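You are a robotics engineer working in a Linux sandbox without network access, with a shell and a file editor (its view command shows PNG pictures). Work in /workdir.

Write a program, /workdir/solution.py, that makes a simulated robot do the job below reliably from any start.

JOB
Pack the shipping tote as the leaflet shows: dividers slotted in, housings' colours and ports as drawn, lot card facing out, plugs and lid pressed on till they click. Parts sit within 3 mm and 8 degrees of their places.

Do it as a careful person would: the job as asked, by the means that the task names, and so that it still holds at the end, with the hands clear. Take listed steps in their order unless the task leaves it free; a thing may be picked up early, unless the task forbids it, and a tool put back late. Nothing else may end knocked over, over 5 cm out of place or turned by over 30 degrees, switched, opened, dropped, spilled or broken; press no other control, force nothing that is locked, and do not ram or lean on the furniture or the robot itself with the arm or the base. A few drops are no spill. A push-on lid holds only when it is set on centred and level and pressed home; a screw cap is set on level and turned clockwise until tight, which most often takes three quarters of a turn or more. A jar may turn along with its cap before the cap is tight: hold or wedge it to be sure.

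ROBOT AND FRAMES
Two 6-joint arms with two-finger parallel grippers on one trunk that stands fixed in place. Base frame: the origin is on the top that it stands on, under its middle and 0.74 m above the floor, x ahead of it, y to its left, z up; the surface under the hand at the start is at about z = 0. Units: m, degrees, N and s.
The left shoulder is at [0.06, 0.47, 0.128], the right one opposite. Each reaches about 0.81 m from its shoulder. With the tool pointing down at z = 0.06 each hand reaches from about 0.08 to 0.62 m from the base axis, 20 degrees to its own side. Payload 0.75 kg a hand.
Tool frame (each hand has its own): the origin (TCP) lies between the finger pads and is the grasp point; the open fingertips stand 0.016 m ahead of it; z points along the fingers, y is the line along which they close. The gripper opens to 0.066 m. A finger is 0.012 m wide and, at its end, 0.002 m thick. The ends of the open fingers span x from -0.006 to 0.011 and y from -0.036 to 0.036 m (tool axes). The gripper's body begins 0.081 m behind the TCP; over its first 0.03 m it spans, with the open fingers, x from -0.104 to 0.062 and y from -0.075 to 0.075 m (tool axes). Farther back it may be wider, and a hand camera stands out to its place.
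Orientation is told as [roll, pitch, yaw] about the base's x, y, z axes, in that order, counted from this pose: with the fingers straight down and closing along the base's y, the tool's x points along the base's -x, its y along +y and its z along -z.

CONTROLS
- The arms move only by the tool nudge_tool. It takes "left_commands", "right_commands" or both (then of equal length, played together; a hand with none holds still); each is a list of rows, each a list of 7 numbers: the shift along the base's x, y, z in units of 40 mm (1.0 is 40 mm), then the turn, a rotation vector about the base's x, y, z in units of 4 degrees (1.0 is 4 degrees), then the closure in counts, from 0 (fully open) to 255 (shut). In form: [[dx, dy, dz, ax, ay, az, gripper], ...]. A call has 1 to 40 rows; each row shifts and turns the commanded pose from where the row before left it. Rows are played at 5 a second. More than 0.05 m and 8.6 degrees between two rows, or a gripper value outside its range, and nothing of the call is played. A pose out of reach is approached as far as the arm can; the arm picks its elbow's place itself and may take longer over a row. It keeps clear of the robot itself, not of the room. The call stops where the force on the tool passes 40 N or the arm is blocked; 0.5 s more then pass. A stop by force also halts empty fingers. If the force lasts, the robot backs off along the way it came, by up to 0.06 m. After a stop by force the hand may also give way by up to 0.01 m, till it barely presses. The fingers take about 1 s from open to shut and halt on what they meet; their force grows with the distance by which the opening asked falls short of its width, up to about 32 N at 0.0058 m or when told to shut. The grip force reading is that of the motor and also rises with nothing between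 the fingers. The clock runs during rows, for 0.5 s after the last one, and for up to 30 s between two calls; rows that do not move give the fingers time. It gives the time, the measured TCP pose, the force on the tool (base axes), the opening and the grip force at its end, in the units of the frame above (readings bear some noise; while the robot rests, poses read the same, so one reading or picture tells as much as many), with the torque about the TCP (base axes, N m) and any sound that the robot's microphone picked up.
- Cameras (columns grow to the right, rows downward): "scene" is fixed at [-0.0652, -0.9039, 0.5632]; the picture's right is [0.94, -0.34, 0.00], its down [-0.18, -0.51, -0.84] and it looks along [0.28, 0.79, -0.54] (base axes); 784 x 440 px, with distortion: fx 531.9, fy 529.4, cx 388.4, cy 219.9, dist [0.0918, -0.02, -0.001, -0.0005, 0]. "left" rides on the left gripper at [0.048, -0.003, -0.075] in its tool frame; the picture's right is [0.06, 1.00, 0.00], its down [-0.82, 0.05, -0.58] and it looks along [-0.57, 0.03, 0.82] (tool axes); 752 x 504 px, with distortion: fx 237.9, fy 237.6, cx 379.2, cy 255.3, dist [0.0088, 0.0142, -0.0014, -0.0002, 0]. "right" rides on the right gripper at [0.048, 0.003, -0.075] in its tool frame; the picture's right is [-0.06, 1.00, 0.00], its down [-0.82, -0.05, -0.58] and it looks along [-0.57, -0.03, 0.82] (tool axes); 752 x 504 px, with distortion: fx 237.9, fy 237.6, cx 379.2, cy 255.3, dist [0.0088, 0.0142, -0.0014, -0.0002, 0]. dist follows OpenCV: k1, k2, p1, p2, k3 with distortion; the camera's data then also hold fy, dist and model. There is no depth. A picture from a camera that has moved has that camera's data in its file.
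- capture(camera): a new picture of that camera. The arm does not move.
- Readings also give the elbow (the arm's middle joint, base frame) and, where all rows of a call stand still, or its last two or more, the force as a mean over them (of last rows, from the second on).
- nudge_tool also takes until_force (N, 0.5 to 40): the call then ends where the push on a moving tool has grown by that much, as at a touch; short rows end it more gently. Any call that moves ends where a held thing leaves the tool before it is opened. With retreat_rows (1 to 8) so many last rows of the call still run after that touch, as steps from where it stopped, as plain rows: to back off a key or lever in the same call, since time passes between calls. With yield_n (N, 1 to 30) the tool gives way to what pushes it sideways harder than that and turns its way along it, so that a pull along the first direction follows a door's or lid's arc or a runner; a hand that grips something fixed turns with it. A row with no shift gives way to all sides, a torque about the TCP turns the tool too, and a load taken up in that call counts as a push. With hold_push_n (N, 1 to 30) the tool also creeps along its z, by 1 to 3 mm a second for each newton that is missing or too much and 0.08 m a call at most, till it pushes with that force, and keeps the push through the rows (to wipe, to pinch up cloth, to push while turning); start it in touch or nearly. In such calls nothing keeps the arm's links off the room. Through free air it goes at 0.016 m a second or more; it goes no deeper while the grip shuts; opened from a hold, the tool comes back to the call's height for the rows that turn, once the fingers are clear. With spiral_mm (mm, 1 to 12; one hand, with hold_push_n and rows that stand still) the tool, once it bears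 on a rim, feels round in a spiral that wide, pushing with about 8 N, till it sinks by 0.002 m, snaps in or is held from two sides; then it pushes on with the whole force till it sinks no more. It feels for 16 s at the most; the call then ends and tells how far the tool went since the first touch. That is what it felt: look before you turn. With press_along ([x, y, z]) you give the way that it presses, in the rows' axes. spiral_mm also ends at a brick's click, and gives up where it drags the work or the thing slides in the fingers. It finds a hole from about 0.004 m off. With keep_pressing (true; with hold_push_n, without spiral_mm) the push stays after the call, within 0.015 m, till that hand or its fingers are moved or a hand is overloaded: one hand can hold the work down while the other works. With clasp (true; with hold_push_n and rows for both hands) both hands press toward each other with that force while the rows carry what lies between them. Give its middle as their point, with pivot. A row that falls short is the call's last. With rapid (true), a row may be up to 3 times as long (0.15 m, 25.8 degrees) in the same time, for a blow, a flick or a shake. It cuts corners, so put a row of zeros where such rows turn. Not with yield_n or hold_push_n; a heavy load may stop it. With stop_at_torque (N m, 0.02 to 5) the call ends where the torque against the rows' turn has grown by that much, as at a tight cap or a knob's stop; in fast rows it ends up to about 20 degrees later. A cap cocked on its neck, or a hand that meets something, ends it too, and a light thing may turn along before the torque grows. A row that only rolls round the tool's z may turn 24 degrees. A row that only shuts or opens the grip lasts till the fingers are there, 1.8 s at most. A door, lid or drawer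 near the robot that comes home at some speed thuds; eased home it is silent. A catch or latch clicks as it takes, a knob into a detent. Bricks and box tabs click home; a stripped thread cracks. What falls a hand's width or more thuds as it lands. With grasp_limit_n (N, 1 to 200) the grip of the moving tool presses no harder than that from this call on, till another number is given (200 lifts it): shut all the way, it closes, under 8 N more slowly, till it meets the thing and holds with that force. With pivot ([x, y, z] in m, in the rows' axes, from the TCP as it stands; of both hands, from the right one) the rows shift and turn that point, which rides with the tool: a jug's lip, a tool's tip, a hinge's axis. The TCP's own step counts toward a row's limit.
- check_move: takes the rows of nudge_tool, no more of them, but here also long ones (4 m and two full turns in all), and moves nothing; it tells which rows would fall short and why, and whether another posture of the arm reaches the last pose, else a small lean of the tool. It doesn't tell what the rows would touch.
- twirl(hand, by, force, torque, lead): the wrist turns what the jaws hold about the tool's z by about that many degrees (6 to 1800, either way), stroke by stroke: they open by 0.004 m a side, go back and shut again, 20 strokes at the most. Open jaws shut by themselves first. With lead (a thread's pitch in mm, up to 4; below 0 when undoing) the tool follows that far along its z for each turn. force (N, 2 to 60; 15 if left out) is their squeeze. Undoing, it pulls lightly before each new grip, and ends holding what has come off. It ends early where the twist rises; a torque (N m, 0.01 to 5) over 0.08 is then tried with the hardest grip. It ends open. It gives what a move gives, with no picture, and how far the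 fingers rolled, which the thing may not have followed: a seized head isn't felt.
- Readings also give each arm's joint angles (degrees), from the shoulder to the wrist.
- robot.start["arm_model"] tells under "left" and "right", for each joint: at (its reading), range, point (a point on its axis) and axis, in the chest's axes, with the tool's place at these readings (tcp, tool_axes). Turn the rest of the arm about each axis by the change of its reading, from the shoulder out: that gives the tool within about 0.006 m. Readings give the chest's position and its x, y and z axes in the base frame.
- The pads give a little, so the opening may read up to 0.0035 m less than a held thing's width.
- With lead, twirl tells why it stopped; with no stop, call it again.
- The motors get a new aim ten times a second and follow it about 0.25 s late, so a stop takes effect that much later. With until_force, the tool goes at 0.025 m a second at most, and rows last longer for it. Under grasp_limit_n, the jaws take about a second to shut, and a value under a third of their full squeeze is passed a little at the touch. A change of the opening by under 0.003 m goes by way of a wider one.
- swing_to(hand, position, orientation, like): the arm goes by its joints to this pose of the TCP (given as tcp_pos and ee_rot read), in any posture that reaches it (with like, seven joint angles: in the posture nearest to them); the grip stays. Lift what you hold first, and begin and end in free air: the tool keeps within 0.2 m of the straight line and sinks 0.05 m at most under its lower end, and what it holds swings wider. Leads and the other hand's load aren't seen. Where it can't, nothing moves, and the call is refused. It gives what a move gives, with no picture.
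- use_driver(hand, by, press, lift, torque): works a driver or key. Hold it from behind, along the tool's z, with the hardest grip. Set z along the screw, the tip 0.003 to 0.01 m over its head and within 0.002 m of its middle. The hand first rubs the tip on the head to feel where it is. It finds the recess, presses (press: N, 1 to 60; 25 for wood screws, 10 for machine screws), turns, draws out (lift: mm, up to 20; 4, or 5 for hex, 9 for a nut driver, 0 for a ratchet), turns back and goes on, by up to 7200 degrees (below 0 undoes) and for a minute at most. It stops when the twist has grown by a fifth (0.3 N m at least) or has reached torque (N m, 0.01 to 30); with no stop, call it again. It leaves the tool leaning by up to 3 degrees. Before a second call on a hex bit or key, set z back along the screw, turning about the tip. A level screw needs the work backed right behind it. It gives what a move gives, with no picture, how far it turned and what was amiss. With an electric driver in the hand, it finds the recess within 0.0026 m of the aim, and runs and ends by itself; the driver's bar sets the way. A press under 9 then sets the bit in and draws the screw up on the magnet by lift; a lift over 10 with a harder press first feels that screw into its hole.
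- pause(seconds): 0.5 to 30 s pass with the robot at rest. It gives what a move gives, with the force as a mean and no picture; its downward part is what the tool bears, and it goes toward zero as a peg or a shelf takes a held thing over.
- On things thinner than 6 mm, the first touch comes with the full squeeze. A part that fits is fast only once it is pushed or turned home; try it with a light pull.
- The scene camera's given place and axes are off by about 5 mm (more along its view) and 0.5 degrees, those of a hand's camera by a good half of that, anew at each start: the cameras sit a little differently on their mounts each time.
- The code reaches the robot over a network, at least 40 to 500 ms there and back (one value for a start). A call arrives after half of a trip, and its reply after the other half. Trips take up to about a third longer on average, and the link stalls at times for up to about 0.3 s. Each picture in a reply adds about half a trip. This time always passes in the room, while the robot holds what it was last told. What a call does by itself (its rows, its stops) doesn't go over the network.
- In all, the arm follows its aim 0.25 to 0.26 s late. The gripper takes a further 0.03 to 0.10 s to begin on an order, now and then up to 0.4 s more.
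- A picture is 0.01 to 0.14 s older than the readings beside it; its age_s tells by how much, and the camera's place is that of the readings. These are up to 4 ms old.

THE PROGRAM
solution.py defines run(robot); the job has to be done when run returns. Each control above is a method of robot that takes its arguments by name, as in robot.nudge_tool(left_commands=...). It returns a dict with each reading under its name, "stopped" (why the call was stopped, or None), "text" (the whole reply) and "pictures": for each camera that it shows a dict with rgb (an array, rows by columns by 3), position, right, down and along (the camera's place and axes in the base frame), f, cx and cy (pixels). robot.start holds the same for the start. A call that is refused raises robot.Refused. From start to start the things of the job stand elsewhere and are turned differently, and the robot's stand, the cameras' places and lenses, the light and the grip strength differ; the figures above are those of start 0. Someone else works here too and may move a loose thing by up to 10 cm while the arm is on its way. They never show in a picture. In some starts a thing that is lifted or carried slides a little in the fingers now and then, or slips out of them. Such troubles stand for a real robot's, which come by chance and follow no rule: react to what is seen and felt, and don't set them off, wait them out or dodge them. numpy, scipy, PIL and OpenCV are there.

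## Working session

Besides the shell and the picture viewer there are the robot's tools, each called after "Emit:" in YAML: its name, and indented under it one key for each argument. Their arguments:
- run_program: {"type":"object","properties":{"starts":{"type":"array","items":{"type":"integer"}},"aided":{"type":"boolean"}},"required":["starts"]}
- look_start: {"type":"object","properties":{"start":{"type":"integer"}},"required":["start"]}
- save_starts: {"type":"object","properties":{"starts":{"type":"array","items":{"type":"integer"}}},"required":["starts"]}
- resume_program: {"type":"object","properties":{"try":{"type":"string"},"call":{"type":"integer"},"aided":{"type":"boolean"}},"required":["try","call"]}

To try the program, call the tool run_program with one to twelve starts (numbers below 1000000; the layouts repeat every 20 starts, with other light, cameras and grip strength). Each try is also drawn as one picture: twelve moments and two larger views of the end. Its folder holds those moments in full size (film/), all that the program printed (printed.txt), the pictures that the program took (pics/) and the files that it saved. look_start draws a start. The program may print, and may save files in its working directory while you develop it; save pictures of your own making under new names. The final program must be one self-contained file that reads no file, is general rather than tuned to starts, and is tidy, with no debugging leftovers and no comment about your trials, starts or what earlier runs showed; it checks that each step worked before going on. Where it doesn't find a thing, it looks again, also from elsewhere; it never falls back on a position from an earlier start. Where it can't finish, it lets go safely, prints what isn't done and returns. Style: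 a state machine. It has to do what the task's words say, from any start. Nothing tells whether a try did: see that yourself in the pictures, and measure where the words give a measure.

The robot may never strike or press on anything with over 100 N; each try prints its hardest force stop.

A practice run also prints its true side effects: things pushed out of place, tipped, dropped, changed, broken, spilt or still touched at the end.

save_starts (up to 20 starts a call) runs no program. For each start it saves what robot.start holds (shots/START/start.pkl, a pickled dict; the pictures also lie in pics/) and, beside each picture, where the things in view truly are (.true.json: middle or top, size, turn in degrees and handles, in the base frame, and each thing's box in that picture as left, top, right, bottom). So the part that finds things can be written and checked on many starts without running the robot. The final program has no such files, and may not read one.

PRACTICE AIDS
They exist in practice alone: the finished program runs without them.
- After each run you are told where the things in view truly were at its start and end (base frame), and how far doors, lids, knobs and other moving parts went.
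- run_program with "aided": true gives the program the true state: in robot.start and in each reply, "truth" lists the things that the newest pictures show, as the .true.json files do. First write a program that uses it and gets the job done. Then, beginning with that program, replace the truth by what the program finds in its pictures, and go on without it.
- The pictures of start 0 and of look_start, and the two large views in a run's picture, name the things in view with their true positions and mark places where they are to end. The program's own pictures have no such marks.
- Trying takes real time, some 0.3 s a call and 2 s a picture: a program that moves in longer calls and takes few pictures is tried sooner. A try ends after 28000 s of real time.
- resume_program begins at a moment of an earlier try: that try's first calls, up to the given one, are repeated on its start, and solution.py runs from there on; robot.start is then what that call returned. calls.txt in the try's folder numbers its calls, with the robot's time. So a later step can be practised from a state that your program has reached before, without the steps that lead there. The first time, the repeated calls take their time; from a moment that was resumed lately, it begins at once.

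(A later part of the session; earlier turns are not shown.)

```bash
cd /workdir && ls runs/003_start0 runs/003_start0/* | head -120; head -c 7000 runs/003_start0/printed.txt; head -20 runs/003_start0/calls.txt | cut -c1-200
```

```text
runs/003_start0/calls.txt
runs/003_start0/film.png
runs/003_start0/log.pkl
runs/003_start0/printed.txt
runs/003_start0/solution.py

runs/003_start0:
calls.txt
film
film.png
log.pkl
pics
printed.txt
solution.py

runs/003_start0/film:
00_0s.png
01_5s.png
02_11s.png
03_13s.png
04_18s.png
05_24s.png
06_24s.png
07_29s.png
08_34s.png
09_40s.png
10_41s.png
11_41s.png

runs/003_start0/pics:
000_left.json
000_left.png
000_right.json
000_right.png
000_scene.json
000_scene.png
015_left.json
015_left.png
017_left.json
017_left.png
018_scene.json
018_scene.png
020_left.json
020_left.png
022_left.json
022_left.png
024_left.json
024_left.png
027_left.json
027_left.png
029_left.json
029_left.png
032_left.json
032_left.png
034_left.json
034_left.png
037_left.json
037_left.png
038_scene.json
038_scene.png
040_left.json
040_left.png
043_left.json
043_left.png
045_left.json
045_left.png
048_left.json
048_left.png
049_scene.json
049_scene.png
/workdir/runs/003_start0 ['.link', 'solution.py', 'printed.txt', 'pics'] ['Refused', '__class__', '__delattr__', '__dict__', '__dir__', '__doc__', '__eq__', '__firstlineno__', '__format__', '__ge__', '__getattr__', '__getattribute__', '__getstate__', '__gt__', '__hash__', '__init__', '__init_subclass__', '__le__', '__lt__', '__module__', '__ne__', '__new__', '__reduce__', '__reduce_ex__', '__repr__', '__setattr__', '__sizeof__', '__static_attributes__', '__str__', '__subclasshook__', '__weakref__', '_answer', '_n', 'start'] 3.13.15 (main, Aug  5 2026, 12:25:43) [GCC 15.3.0]
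nudge 1 t 0.8 [0.2884, 0.0059, 0.2163] [0.9, 0.4, -0.2] [-1.4, 2.5, -1.9] [63.8, 39.2, 0.0, 32.8, 0.1, 109.1, 63.5] 0.066 None [] 0.44
time_s: 0.8
left_tcp_pos: [0.2884, 0.0059, 0.2163]
left_ee_rot: [0.9, 0.4, -0.2]
left_wrist_force: [-1.4, 2.5, -1.9]
left_mean force: [-0.9, 2.09, -1.46]
left_wrist_torque: [-0.04, -0.02, -0.01]
left_width: 0.066
left_grip_force: 0.0
left_joint angles: [63.8, 39.2, 0.0, 32.8, 0.1, 109.1, 63.5]
left_elbow: [0.1639, 0.259, 0.323]
right_tcp_pos: [0.3615, -0.3428, 0.3007]
right_ee_rot: [-0.2, 0.7, 0.2]
right_wrist_force: [-1.1, -0.2, -0.7]
right_mean force: [-1.26, -0.19, -0.83]
right_wrist_torque: [0.0, -0.06, 0.02]
right_width: 0.066
right_grip_force: 0.1
right_joint angles: [22.8, -4.2, 0.0, 80.9, 0.1, 104.0, 22.5]
right_elbow: [0.095, -0.4549, 0.4321]
left joints allow a turn about the tool's z of: [230.0, -110.0]
chest position: [-0.0, -0.0001, 0.1279]
chest axes: [[1.0, 0.0, 0.0], [0.0, 1.0, 0.0], [0.0, 0.0, 1.0]]
['stopped', 'text', 'time_s', 'left_tcp_pos', 'left_ee_rot', 'left_wrist_force', 'left_mean force', 'left_wrist_torque', 'left_width', 'left_grip_force', 'left_joint angles', 'left_elbow', 'right_tcp_pos', 'right_ee_rot', 'right_wrist_force', 'right_mean force', 'right_wrist_torque', 'right_width', 'right_grip_force', 'right_joint angles', 'right_elbow', "left joints allow a turn about the tool's z of", 'chest position', 'chest axes', 'truth', 'pictures']
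nudge 1 t 1.7 [0.2884, 0.0059, 0.2164] [0.9, 0.4, -0.2] [-1.7, 3.0, -1.4] [63.8, 39.2, 0.0, 32.7, 0.1, 109.1, 63.5] 0.066 None [] 0.37
nudge 1 t 2.6 [0.2885, 0.0058, 0.2165] [0.8, 0.4, -0.2] [-1.1, 2.8, -2.2] [63.8, 39.2, 0.0, 32.7, 0.1, 109.1, 63.5] 0.066 None [] 0.37
nudge 1 t 3.5 [0.2885, 0.0058, 0.2165] [0.8, 0.4, -0.2] [-1.1, 2.2, -0.8] [63.8, 39.2, 0.0, 32.7, 0.1, 109.1, 63.5] 0.066 None [] 0.35
nudge 1 t 4.5 [0.2885, 0.0058, 0.2166] [0.8, 0.4, -0.2] [-0.3, 0.9, 0.2] [63.8, 39.2, 0.0, 32.7, 0.1, 109.1, 63.5] 0.066 None [] 0.4
nudge 1 t 5.3 [0.2883, 0.0063, 0.217] [1.0, 0.5, -0.2] [-2.1, 3.5, -2.4] [63.8, 39.2, 0.0, 32.6, 0.1, 109.3, 63.5] 0.066 None [] 0.42
nudge 1 t 6.2 [0.2885, 0.0064, 0.219] [0.8, 0.4, -0.2] [-0.6, 3.6, -1.2] [63.8, 39.2, 0.0, 32.2, 0.1, 109.5, 63.5] 0.066 None [] 0.68
nudge 1 t 7.1 [0.2882, 0.0067, 0.2205] [0.7, 0.4, -0.2] [-1.9, 3.7, -2.2] [63.8, 39.2, 0.0, 31.8, 0.1, 109.8, 63.5] 0.066 None [] 0.37
nudge 1 t 8.0 [0.2883, 0.0067, 0.2233] [0.6, 0.3, -0.2] [-2.2, 3.5, -1.5] [63.8, 39.3, 0.0, 31.1, 0.1, 110.3, 63.5] 0.066 None [] 0.36
nudge 1 t 8.9 [0.289, 0.0059, 0.2237] [0.5, 0.3, -0.2] [-1.8, 5.1, -1.2] [63.7, 39.9, 0.0, 29.9, 0.1, 110.8, 63.5] 0.066 None [] 0.37
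nudge 1 t 9.7 [0.2901, 0.0061, 0.2233] [0.6, 0.3, -0.2] [-1.9, 4.1, -2.5] [63.6, 40.0, 0.0, 29.8, 0.1, 110.8, 63.4] 0.066 None [] 0.35
nudge 1 t 10.6 [0.2912, 0.0063, 0.223] [0.6, 0.3, -0.2] [-1.4, 3.9, -2.0] [63.5, 40.1, 0.0, 29.8, 0.1, 110.8, 63.3] 0.066 None [] 0.36
cap left ['stopped', 'text', 'taken', 'truth', 'pictures'] 0.94
taken
go [0.42, 0.0, 0.25] [0, -50, 0]
nudge 7 t 12.9 [0.4216, -0.0033, 0.234] [1.9, -48.8, -2.2] [2.8, -5.1, 0.2] [66.0, 34.8, 0.0, 50.4, -45.3, 75.8, 68.6] 0.066 None [] 0.93
cap left ['stopped', 'text', 'taken', 'truth', 'pictures'] 0.71
cap scene ['stopped', 'text', 'taken', 'truth', 'pictures'] 0.66
go [0.48, -0.02, 0.22] [0, -55, 0]
nudge 3 t 14.7 [0.4781, -0.0149, 0.2321] [-1.3, -55.3, 1.1] [-2.4, 5.3, -2.0] [62.3, 43.2, 0.0, 39.1, -49.7, 72.0, 67.6] 0.066 None [] 0.63
cap left ['stopped', 'text', 'taken', 'truth', 'pictures'] 0.66
go [0.48, 0.07, 0.22] [0, -55, 0]
nudge 3 t 16.2 [0.4813, 0.0661, 0.2117] [0.7, -55.0, -0.5] [1.4, -4.1, 0.1] [57.5, 25.7, 0.0, 73.2, -54.2, 58.8, 77.7] 0.066 None [] 0.56
cap left ['stopped', 'text', 'taken', 'truth', 'pictures'] 0.63
go [0.46, -0.1, 0.22] [0, -55, 0]
nudge 6 t 18.2 [0.4666, -0.0447, 0.226] [-0.3, -56.0, -0.1] [-0.6, 3.1, -0.3] [64.9, 55.6, 0.0, 17.0, -49.4, 80.1, 61.1] 0.066 None [] 0.8
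cap left ['stopped', 'text', 'taken', 'truth', 'pictures'] 0.68
go [0.44, 0.05, 0.12] [0, -45, 0]
nudge 5 t 20.3 [0.4405, 0.0492, 0.1099] [1.4, -44.3, -0.6] [2.1, -4.1, 0.5] [60.4, 31.1, 0.0, 78.7, -47.6, 56.5, 82.9] 0.066 None [] 0.92
cap left ['stopped', 'text', 'taken', 'truth', 'pictures'] 0.63
go [0.3, 0.04, 0.15] [0, 0, 0]
nudge 6 t 22.5 [0.2991, 0.0418, 0.1559] [0.5, -0.5, 1.3] [-1.3, 1.2, -1.0] [61.1, 27.5, 0.0, 64.6, -0.6, 88.2, 62.4] 0.066 None [] 0.83
cap left ['stopped', 'text', 'taken', 'truth', 'pictures'] 0.7
go [0.3, 0.04, 0.09] [0, 0, 0]
nudge 3 t 24.0 [0.3001, 0.0384, 0.1022] [-1.4, -0.4, 0.3] [-0.5, -0.3, 1.5] [60.8, 28.5, 0.0, 73.3, 0.4, 76.8, 61.0] 0.066 None [] 0.58
cap left ['stopped', 'text', 'taken', 'truth', 'pictures'] 0.91
go [0.22, 0.04, 0.09] [0, 0, 0]
nudge 3 t 25.5 [0.2186, 0.0401, 0.0782] [1.1, 0.5, -0.2] [2.0, -4.7, -0.6] [69.7, 24.6, 0.0, 84.4, 0.2, 72.2, 69.4] 0.066 None [] 0.59
cap left ['stopped', 'text', 'taken', 'truth', 'pictures'] 0.66
go [0.22, 0.04, 0.09] [0, 0, 0]
nudge 1 t 27.2 [0.2188, 0.0413, 0.09] [0.1, 0.0, 0.0] [1.9, -3.8, -0.8] [69.7, 23.0, 0.0, 84.8, 0.0, 72.4, 69.6] 0.0 None [] 0.6
nudge 1 t 28.1 [0.2188, 0.0414, 0.09] [0.1, 0.0, 0.0] [0.9, -3.6, -1.2] [69.7, 22.9, 0.0, 84.8, 0.0, 72.4, 69.6] 0.0 None [] 0.36
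cap left ['stopped', 'text', 'taken', 'truth', 'pictures'] 0.68
cap scene ['stopped', 'text', 'taken', 'truth', 'pictures'] 0.65
go [0.22, 0.1, 0.09] [0, 0, -90]
nudge 12 t 31.7 [0.2229, 0.099, 0.093] [-2.7, 0.9, -89.7] [0.5, -3.4, -0.4] [65.3, 14.5, 0.0, 97.1, 2.2, 70.3, -25.1] 0.066 None [] 1.42
cap left ['stopped', 'text', 'taken', 'truth', 'pictures'] 1.21
go [0.2, 0.3, 0.1] [0, 0, -90]
nudge 7 t 34.1 [0.2002, 0.2986, 0.1072] [0.5, -1.2, -90.3] [1.2, -2.0, 0.0] [50.4, -22.0, 0.0, 135.9, 0.4, 64.9, -40.1] 0.066 None [] 0.98
cap left ['stopped', 'text', 'taken', 'truth', 'pictures'] 1.12
go [0.2, 0.3, 0.1] [0, 0, 0]
nudge 12 t 37.5 [0.1999, 0.3028, 0.1022] [0.8, 0.0, -0.4] [-0.2, 0.7, 0.0] [50.6, -20.9, 0.0, 136.1, -0.5, 65.4, 50.4] 0.066 None [] 1.44
cap left ['stopped', 'text', 'taken', 'truth', 'pictures'] 0.8
go [0.45, 0.35, 0.1] [0, 0, 0]
nudge 9 t 40.2 [0.4454, 0.3494, 0.0956] [0.0, 0.4, 0.5] [-1.7, 1.1, -1.6] [17.3, 13.2, 0.0, 98.5, 0.2, 68.7, 17.7] 0.066 None [] 1.04
cap left ['stopped', 'text', 'taken', 'truth', 'pictures'] 0.94
cap scene ['stopped', 'text', 'taken', 'truth', 'pictures'] 0.74
1 0.8 s nudge_tool
2 1.7 s nudge_tool
3 2.6 s nudge_tool
4 3.5 s nudge_tool
5 4.5 s nudge_tool
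6 5.3 s nudge_tool
7 6.2 s nudge_tool
8 7.1 s nudge_tool
9 8.0 s nudge_tool
10 8.9 s nudge_tool
11 9.7 s nudge_tool
12 10.6 s nudge_tool
13 10.8 s capture
14 12.9 s nudge_tool
15 13.1 s capture
16 13.3 s capture
17 14.7 s nudge_tool
18 14.8 s capture
19 16.2 s nudge_tool
20 16.4 s capture
```

View /workdir/runs/003_start0/film.png

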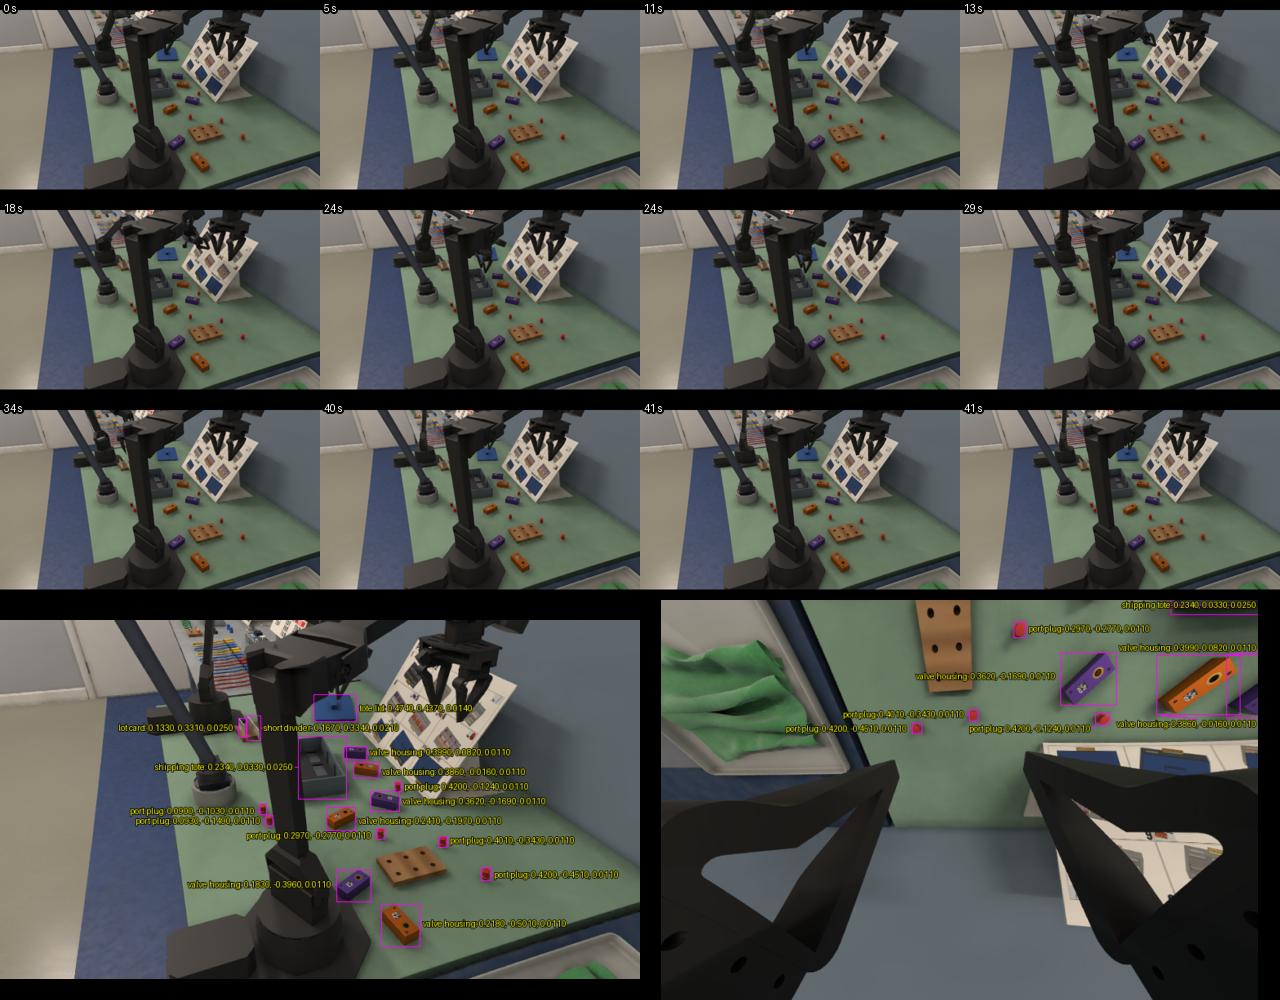

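```bash
cd /workdir && python3 -c "
from mont import *
import glob
fs=sorted(glob.glob('runs/003_start0/pics/*left.png'))[2:]
ims=[cv2.imread(f)[::-1,::-1] for f in fs]
mont(ims[1:5],2,'v/m1.png',1.25,[f[-12:] for f in fs[1:5]])
mont(ims[5:],3,'v/m2.png',0.85,[f[-12:] for f in fs[5:]])
"
```

```text
(no output)
```

View /workdir/v/m1.png

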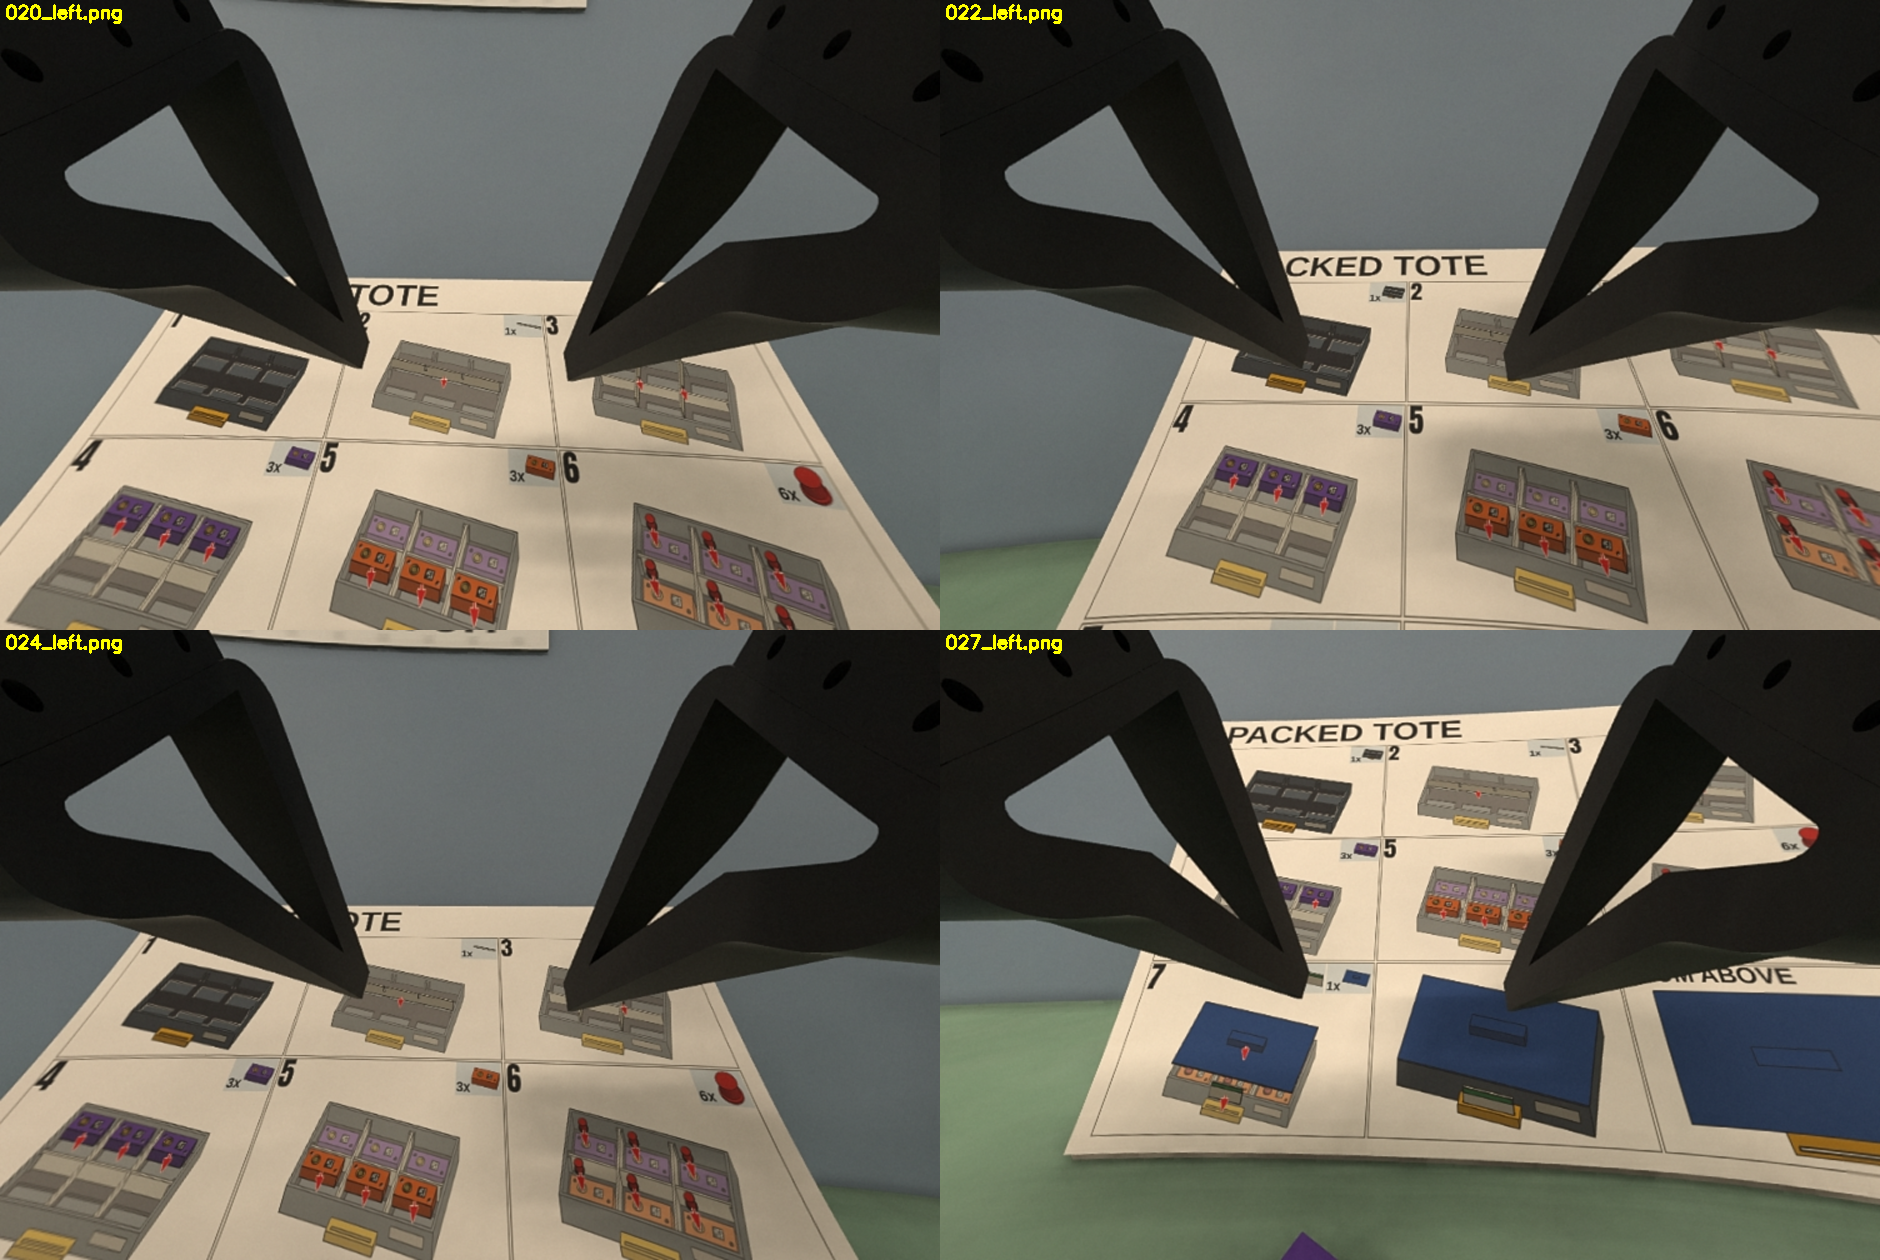

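View /workdir/v/m2.png

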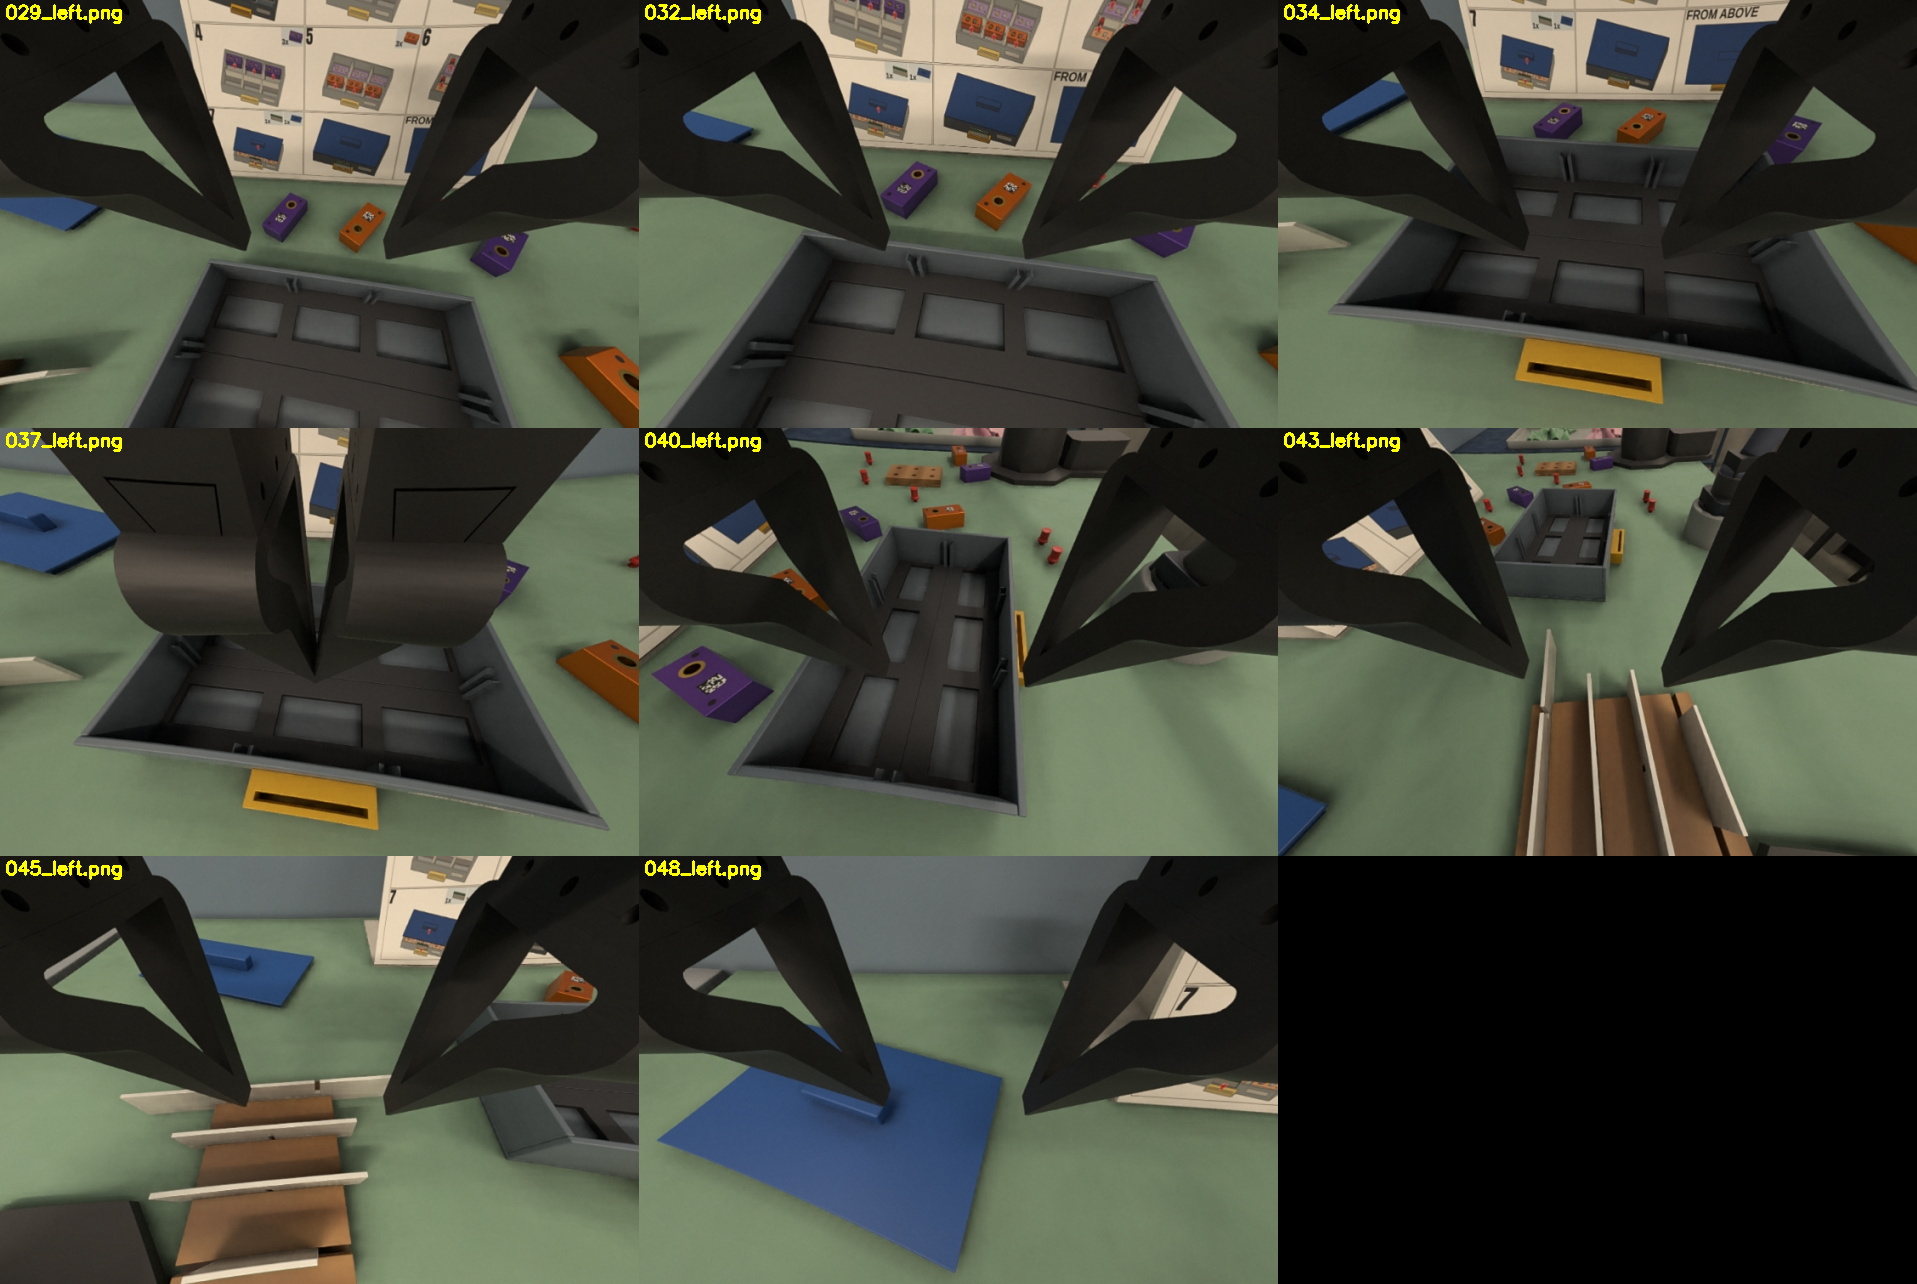

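```bash
cd /workdir && python3 -c "
from mont import *
a=cv2.imread('runs/003_start0/pics/020_left.png')[::-1,::-1]
b=cv2.imread('runs/003_start0/pics/024_left.png')[::-1,::-1]
c=cv2.imread('runs/003_start0/pics/027_left.png')[::-1,::-1]
mont([a[374:504,50:230],a[374:504,250:430],b[374:504,430:610],c[280:410,160:340]],2,'v/m1.png',4)
"
mkdir -p dev && cat > dev/kin.py <<'E'
import numpy as np
from scipy.spatial.transform import Rotation as Rot
DOWN=np.diag([-1.,1,-1])
UPPER,BEND,FORE,HAND=0.30585,np.radians(11.227),0.3,0.1997
SH={'left':np.array([0.06,0.47,0.128]),'right':np.array([0.06,-0.47,0.128])}
def rz(a):
    c,s=np.cos(a),np.sin(a); return np.array([[c,-s,0],[s,c,0],[0,0,1.]])
def ry(a):
    c,s=np.cos(a),np.sin(a); return np.array([[c,0,s],[0,1.,0],[-s,0,c]])
def rpy(r,p,y): return Rot.from_euler('xyz',[r,p,y],degrees=True).as_matrix()@DOWN
def T(R,p):
    M=np.eye(4);M[:3,:3]=R;M[:3,3]=p;return M
def fk(h,q):
    A=rz(q[0]); F=A@ry(q[1]+q[2]); R=F@rz(q[3])@ry(q[4])@rz(q[5])
    return T(R,SH[h]+(A@ry(q[1]+BEND))[:,2]*UPPER+F[:,2]*FORE+R[:,2]*HAND)
def ik(h,M):
    w=M[:3,3]-M[:3,2]*HAND-SH[h]
    q1=np.arctan2(w[1],w[0]); r=np.hypot(w[0],w[1]); d=np.linalg.norm(w)
    c=(d*d-UPPER**2-FORE**2)/(2*UPPER*FORE)
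    if abs(c)>1: return None
    e=np.arccos(c); q2=np.arctan2(r,w[2])-np.arctan2(FORE*np.sin(e),UPPER+FORE*c)-BEND; q3=e+BEND
    W=(rz(q1)@ry(q2+q3)).T@M[:3,:3]
    return np.array([q1,q2,q3,np.arctan2(W[1,2],W[0,2]),np.arccos(np.clip(W[2,2],-1,1)),np.arctan2(W[2,1],-W[2,0])])
def qread(h,r):
    q=np.radians(np.array(r[h+'_joint angles'])[[0,1,3,4,5,6]])
    return q*np.array([-1,1,1,-1,1,-1]) if h=='left' else q
def pread(h,r): return T(rpy(*r[h+'_ee_rot']),r[h+'_tcp_pos'])
def jac(h,q):
    M=fk(h,q);J=np.zeros((6,6))
    for i in range(6):
        d=np.zeros(6);d[i]=1e-6;N=fk(h,q+d)
        J[:3,i]=(N[:3,3]-M[:3,3])/1e-6;J[3:,i]=Rot.from_matrix(N[:3,:3]@M[:3,:3].T).as_rotvec()/1e-6
    return J
class Rig:
    def __init__(s,robot):
        s.robot=robot;s.r=robot.start;s.cmd={h:pread(h,s.r) for h in SH};s.g={h:0 for h in SH};s.log=[('start',robot.start)]
    def path(s,h,Ms,**k):
        rows=[];c=s.cmd[h]
        for M in Ms:
            d=M[:3,3]-c[:3,3];w=Rot.from_matrix(M[:3,:3]@c[:3,:3].T).as_rotvec(degrees=True)
            n=int(max(1,np.ceil(np.linalg.norm(d)/0.035),np.ceil(np.linalg.norm(w)/8)))
            rows+=[[float(x) for x in list(d/n/0.04)+list(w/n/4)+[s.g[h]]]]*n;c=M
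        for i in range(0,len(rows),40):
            s.r=s.robot.nudge_tool(**{h+'_commands':rows[i:i+40]},**k)
            if s.r['stopped']: print('stopped',s.r['stopped'])
        s.cmd[h]=c;s.log.append(('move',h,c,s.r));return s.r
    def go(s,h,p,e,**k): return s.path(h,[T(rpy(*e),p)],**k)
    def hold(s,h,n=1): return s.path(h,[s.cmd[h]]*n)
    def cap(s,c):
        r=s.robot.capture(camera=c);s.log.append(('cap',c,r,s.r));return r
    def save(s):
        import pickle;pickle.dump(s.log,open('log.pkl','wb'))
E
cat > solution.py <<'E'
import sys; sys.path.insert(0,'/workdir/dev')
from kin import *
def run(robot):
    g=Rig(robot);h='left'
    g.go(h,[0.28,0.06,0.13],[0,0,0]); g.hold(h,3)
    q0=ik(h,g.cmd[h])
    seq=list(range(1,9))+list(range(7,-9,-1))+list(range(-7,1))
    for j,st in enumerate([.12,.15,.2,.4,.4,.4]):
        for k in seq:
            q=q0.copy();q[j]+=np.radians(st*k);g.path(h,[fk(h,q)])
    g.go(h,[0.28,0.06,0.16],[0,0,0])
    for i in range(8): g.hold(h,1)
    for i in range(4):
        r=robot.pause(seconds=3);g.log.append(('move',h,g.cmd[h],r))
    g.go(h,[0.28,0.06,0.13],[0,0,0])
    for i in range(8):
        r=robot.pause(seconds=0.7);g.log.append(('move',h,g.cmd[h],r))
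    for i in range(4): g.hold(h,15)
    g.save()
E
```

```text
(no output)
```

View /workdir/v/m1.png

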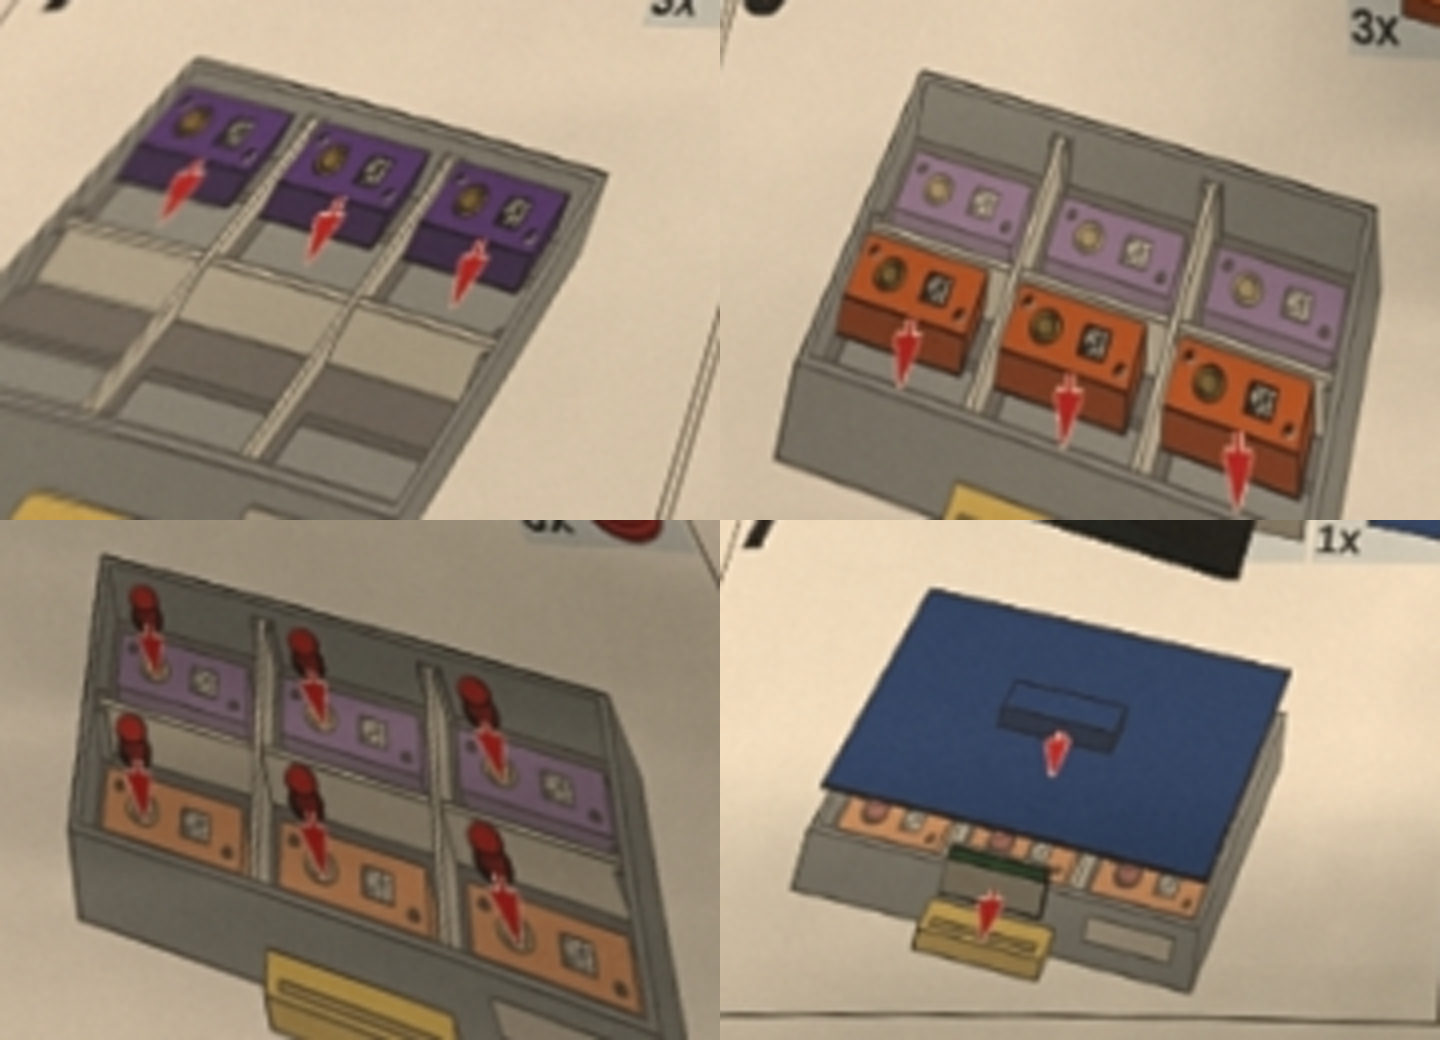

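Emit:
run_program:
  starts: [0,1]
  aided: true

```text
start 0: the program ran to its end; ended at 222 s after 220 calls; force stops 0; side effects: none; picture: runs/004_start0/film.png
truly, at the start (base frame, m): shipping tote middle [0.234, 0.033, 0.025], turned -97.0 degrees; long divider middle [0.235, 0.339, 0.021], turned -86.0 degrees; short divider middle [0.201, 0.336, 0.021], turned -86.0 degrees; short divider middle [0.167, 0.334, 0.021], turned -86.0 degrees; lot card middle [0.133, 0.331, 0.025], turned -86.0 degrees; valve housing middle [0.399, 0.082, 0.011], turned 151.0 degrees; valve housing middle [0.183, -0.396, 0.011], turned -156.0 degrees; valve housing middle [0.362, -0.169, 0.011], turned -44.0 degrees; valve housing middle [0.218, -0.501, 0.011], turned 100.0 degrees; valve housing middle [0.386, -0.016, 0.011], turned -40.0 degrees; valve housing middle [0.241, -0.197, 0.011], turned -161.0 degrees; port plug middle [0.09, -0.103, 0.011], turned -152.0 degrees; port plug middle [0.297, -0.277, 0.011], turned -121.0 degrees; port plug middle [0.401, -0.343, 0.011], turned 80.0 degrees; port plug middle [0.42, -0.124, 0.011], turned 31.0 degrees; port plug middle [0.42, -0.451, 0.011], turned 146.0 degrees
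truly, at the end (base frame, m): shipping tote middle [0.234, 0.033, 0.025], turned -97.0 degrees; long divider middle [0.235, 0.339, 0.021], turned -86.0 degrees; short divider middle [0.201, 0.336, 0.021], turned -86.0 degrees; short divider middle [0.167, 0.334, 0.021], turned -86.0 degrees; lot card middle [0.133, 0.331, 0.025], turned -86.0 degrees; valve housing middle [0.399, 0.082, 0.011], turned 151.0 degrees; valve housing middle [0.183, -0.396, 0.011], turned -156.0 degrees; valve housing middle [0.362, -0.169, 0.011], turned -44.0 degrees; valve housing middle [0.218, -0.501, 0.011], turned 100.0 degrees; valve housing middle [0.386, -0.016, 0.011], turned -40.0 degrees; valve housing middle [0.241, -0.197, 0.011], turned -161.0 degrees; port plug middle [0.09, -0.103, 0.011], turned -152.0 degrees; port plug middle [0.297, -0.277, 0.011], turned -121.0 degrees; port plug middle [0.401, -0.343, 0.011], turned 80.0 degrees; port plug middle [0.42, -0.124, 0.011], turned 31.0 degrees; port plug middle [0.42, -0.451, 0.011], turned 146.0 degrees

start 1: the program ran to its end; ended at 252 s after 220 calls; force stops 0; side effects: none; picture: runs/004_start1/film.png
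truly, at the start (base frame, m): shipping tote middle [0.285, 0.075, 0.025], turned 120.0 degrees; long divider middle [0.239, 0.353, 0.021], turned -58.0 degrees; short divider middle [0.21, 0.335, 0.021], turned -58.0 degrees; short divider middle [0.181, 0.317, 0.021], turned -58.0 degrees; lot card middle [0.152, 0.3, 0.025], turned -58.0 degrees; valve housing middle [0.147, -0.336, 0.011], turned -109.0 degrees; valve housing middle [0.258, -0.46, 0.011], turned -168.0 degrees; valve housing middle [0.332, -0.288, 0.011], turned -168.0 degrees; valve housing middle [0.54, -0.326, 0.011], turned 138.0 degrees; valve housing middle [0.079, -0.143, 0.011], turned 71.0 degrees; valve housing middle [0.1, -0.055, 0.011], turned 137.0 degrees; port plug middle [0.31, -0.181, 0.011], turned 31.0 degrees; port plug middle [0.243, -0.103, 0.011], turned 13.0 degrees; port plug middle [0.417, -0.152, 0.011], turned 85.0 degrees; port plug middle [0.294, -0.131, 0.011], turned -138.0 degrees; port plug middle [0.142, -0.252, 0.011], turned 169.0 degrees
truly, at the end (base frame, m): shipping tote middle [0.285, 0.075, 0.025], turned 120.0 degrees; long divider middle [0.239, 0.353, 0.021], turned -58.0 degrees; short divider middle [0.21, 0.335, 0.021], turned -58.0 degrees; short divider middle [0.181, 0.317, 0.021], turned -58.0 degrees; lot card middle [0.152, 0.3, 0.025], turned -58.0 degrees; valve housing middle [0.147, -0.336, 0.011], turned -109.0 degrees; valve housing middle [0.258, -0.46, 0.011], turned -168.0 degrees; valve housing middle [0.332, -0.288, 0.011], turned -168.0 degrees; valve housing middle [0.54, -0.326, 0.011], turned 138.0 degrees; valve housing middle [0.079, -0.143, 0.011], turned 71.0 degrees; valve housing middle [0.1, -0.055, 0.011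], turned 137.0 degrees; port plug middle [0.31, -0.181, 0.011], turned 31.0 degrees; port plug middle [0.243, -0.103, 0.011], turned 13.0 degrees; port plug middle [0.417, -0.152, 0.011], turned 85.0 degrees; port plug middle [0.294, -0.131, 0.011], turned -138.0 degrees; port plug middle [0.142, -0.252, 0.011], turned 169.0 degrees
```

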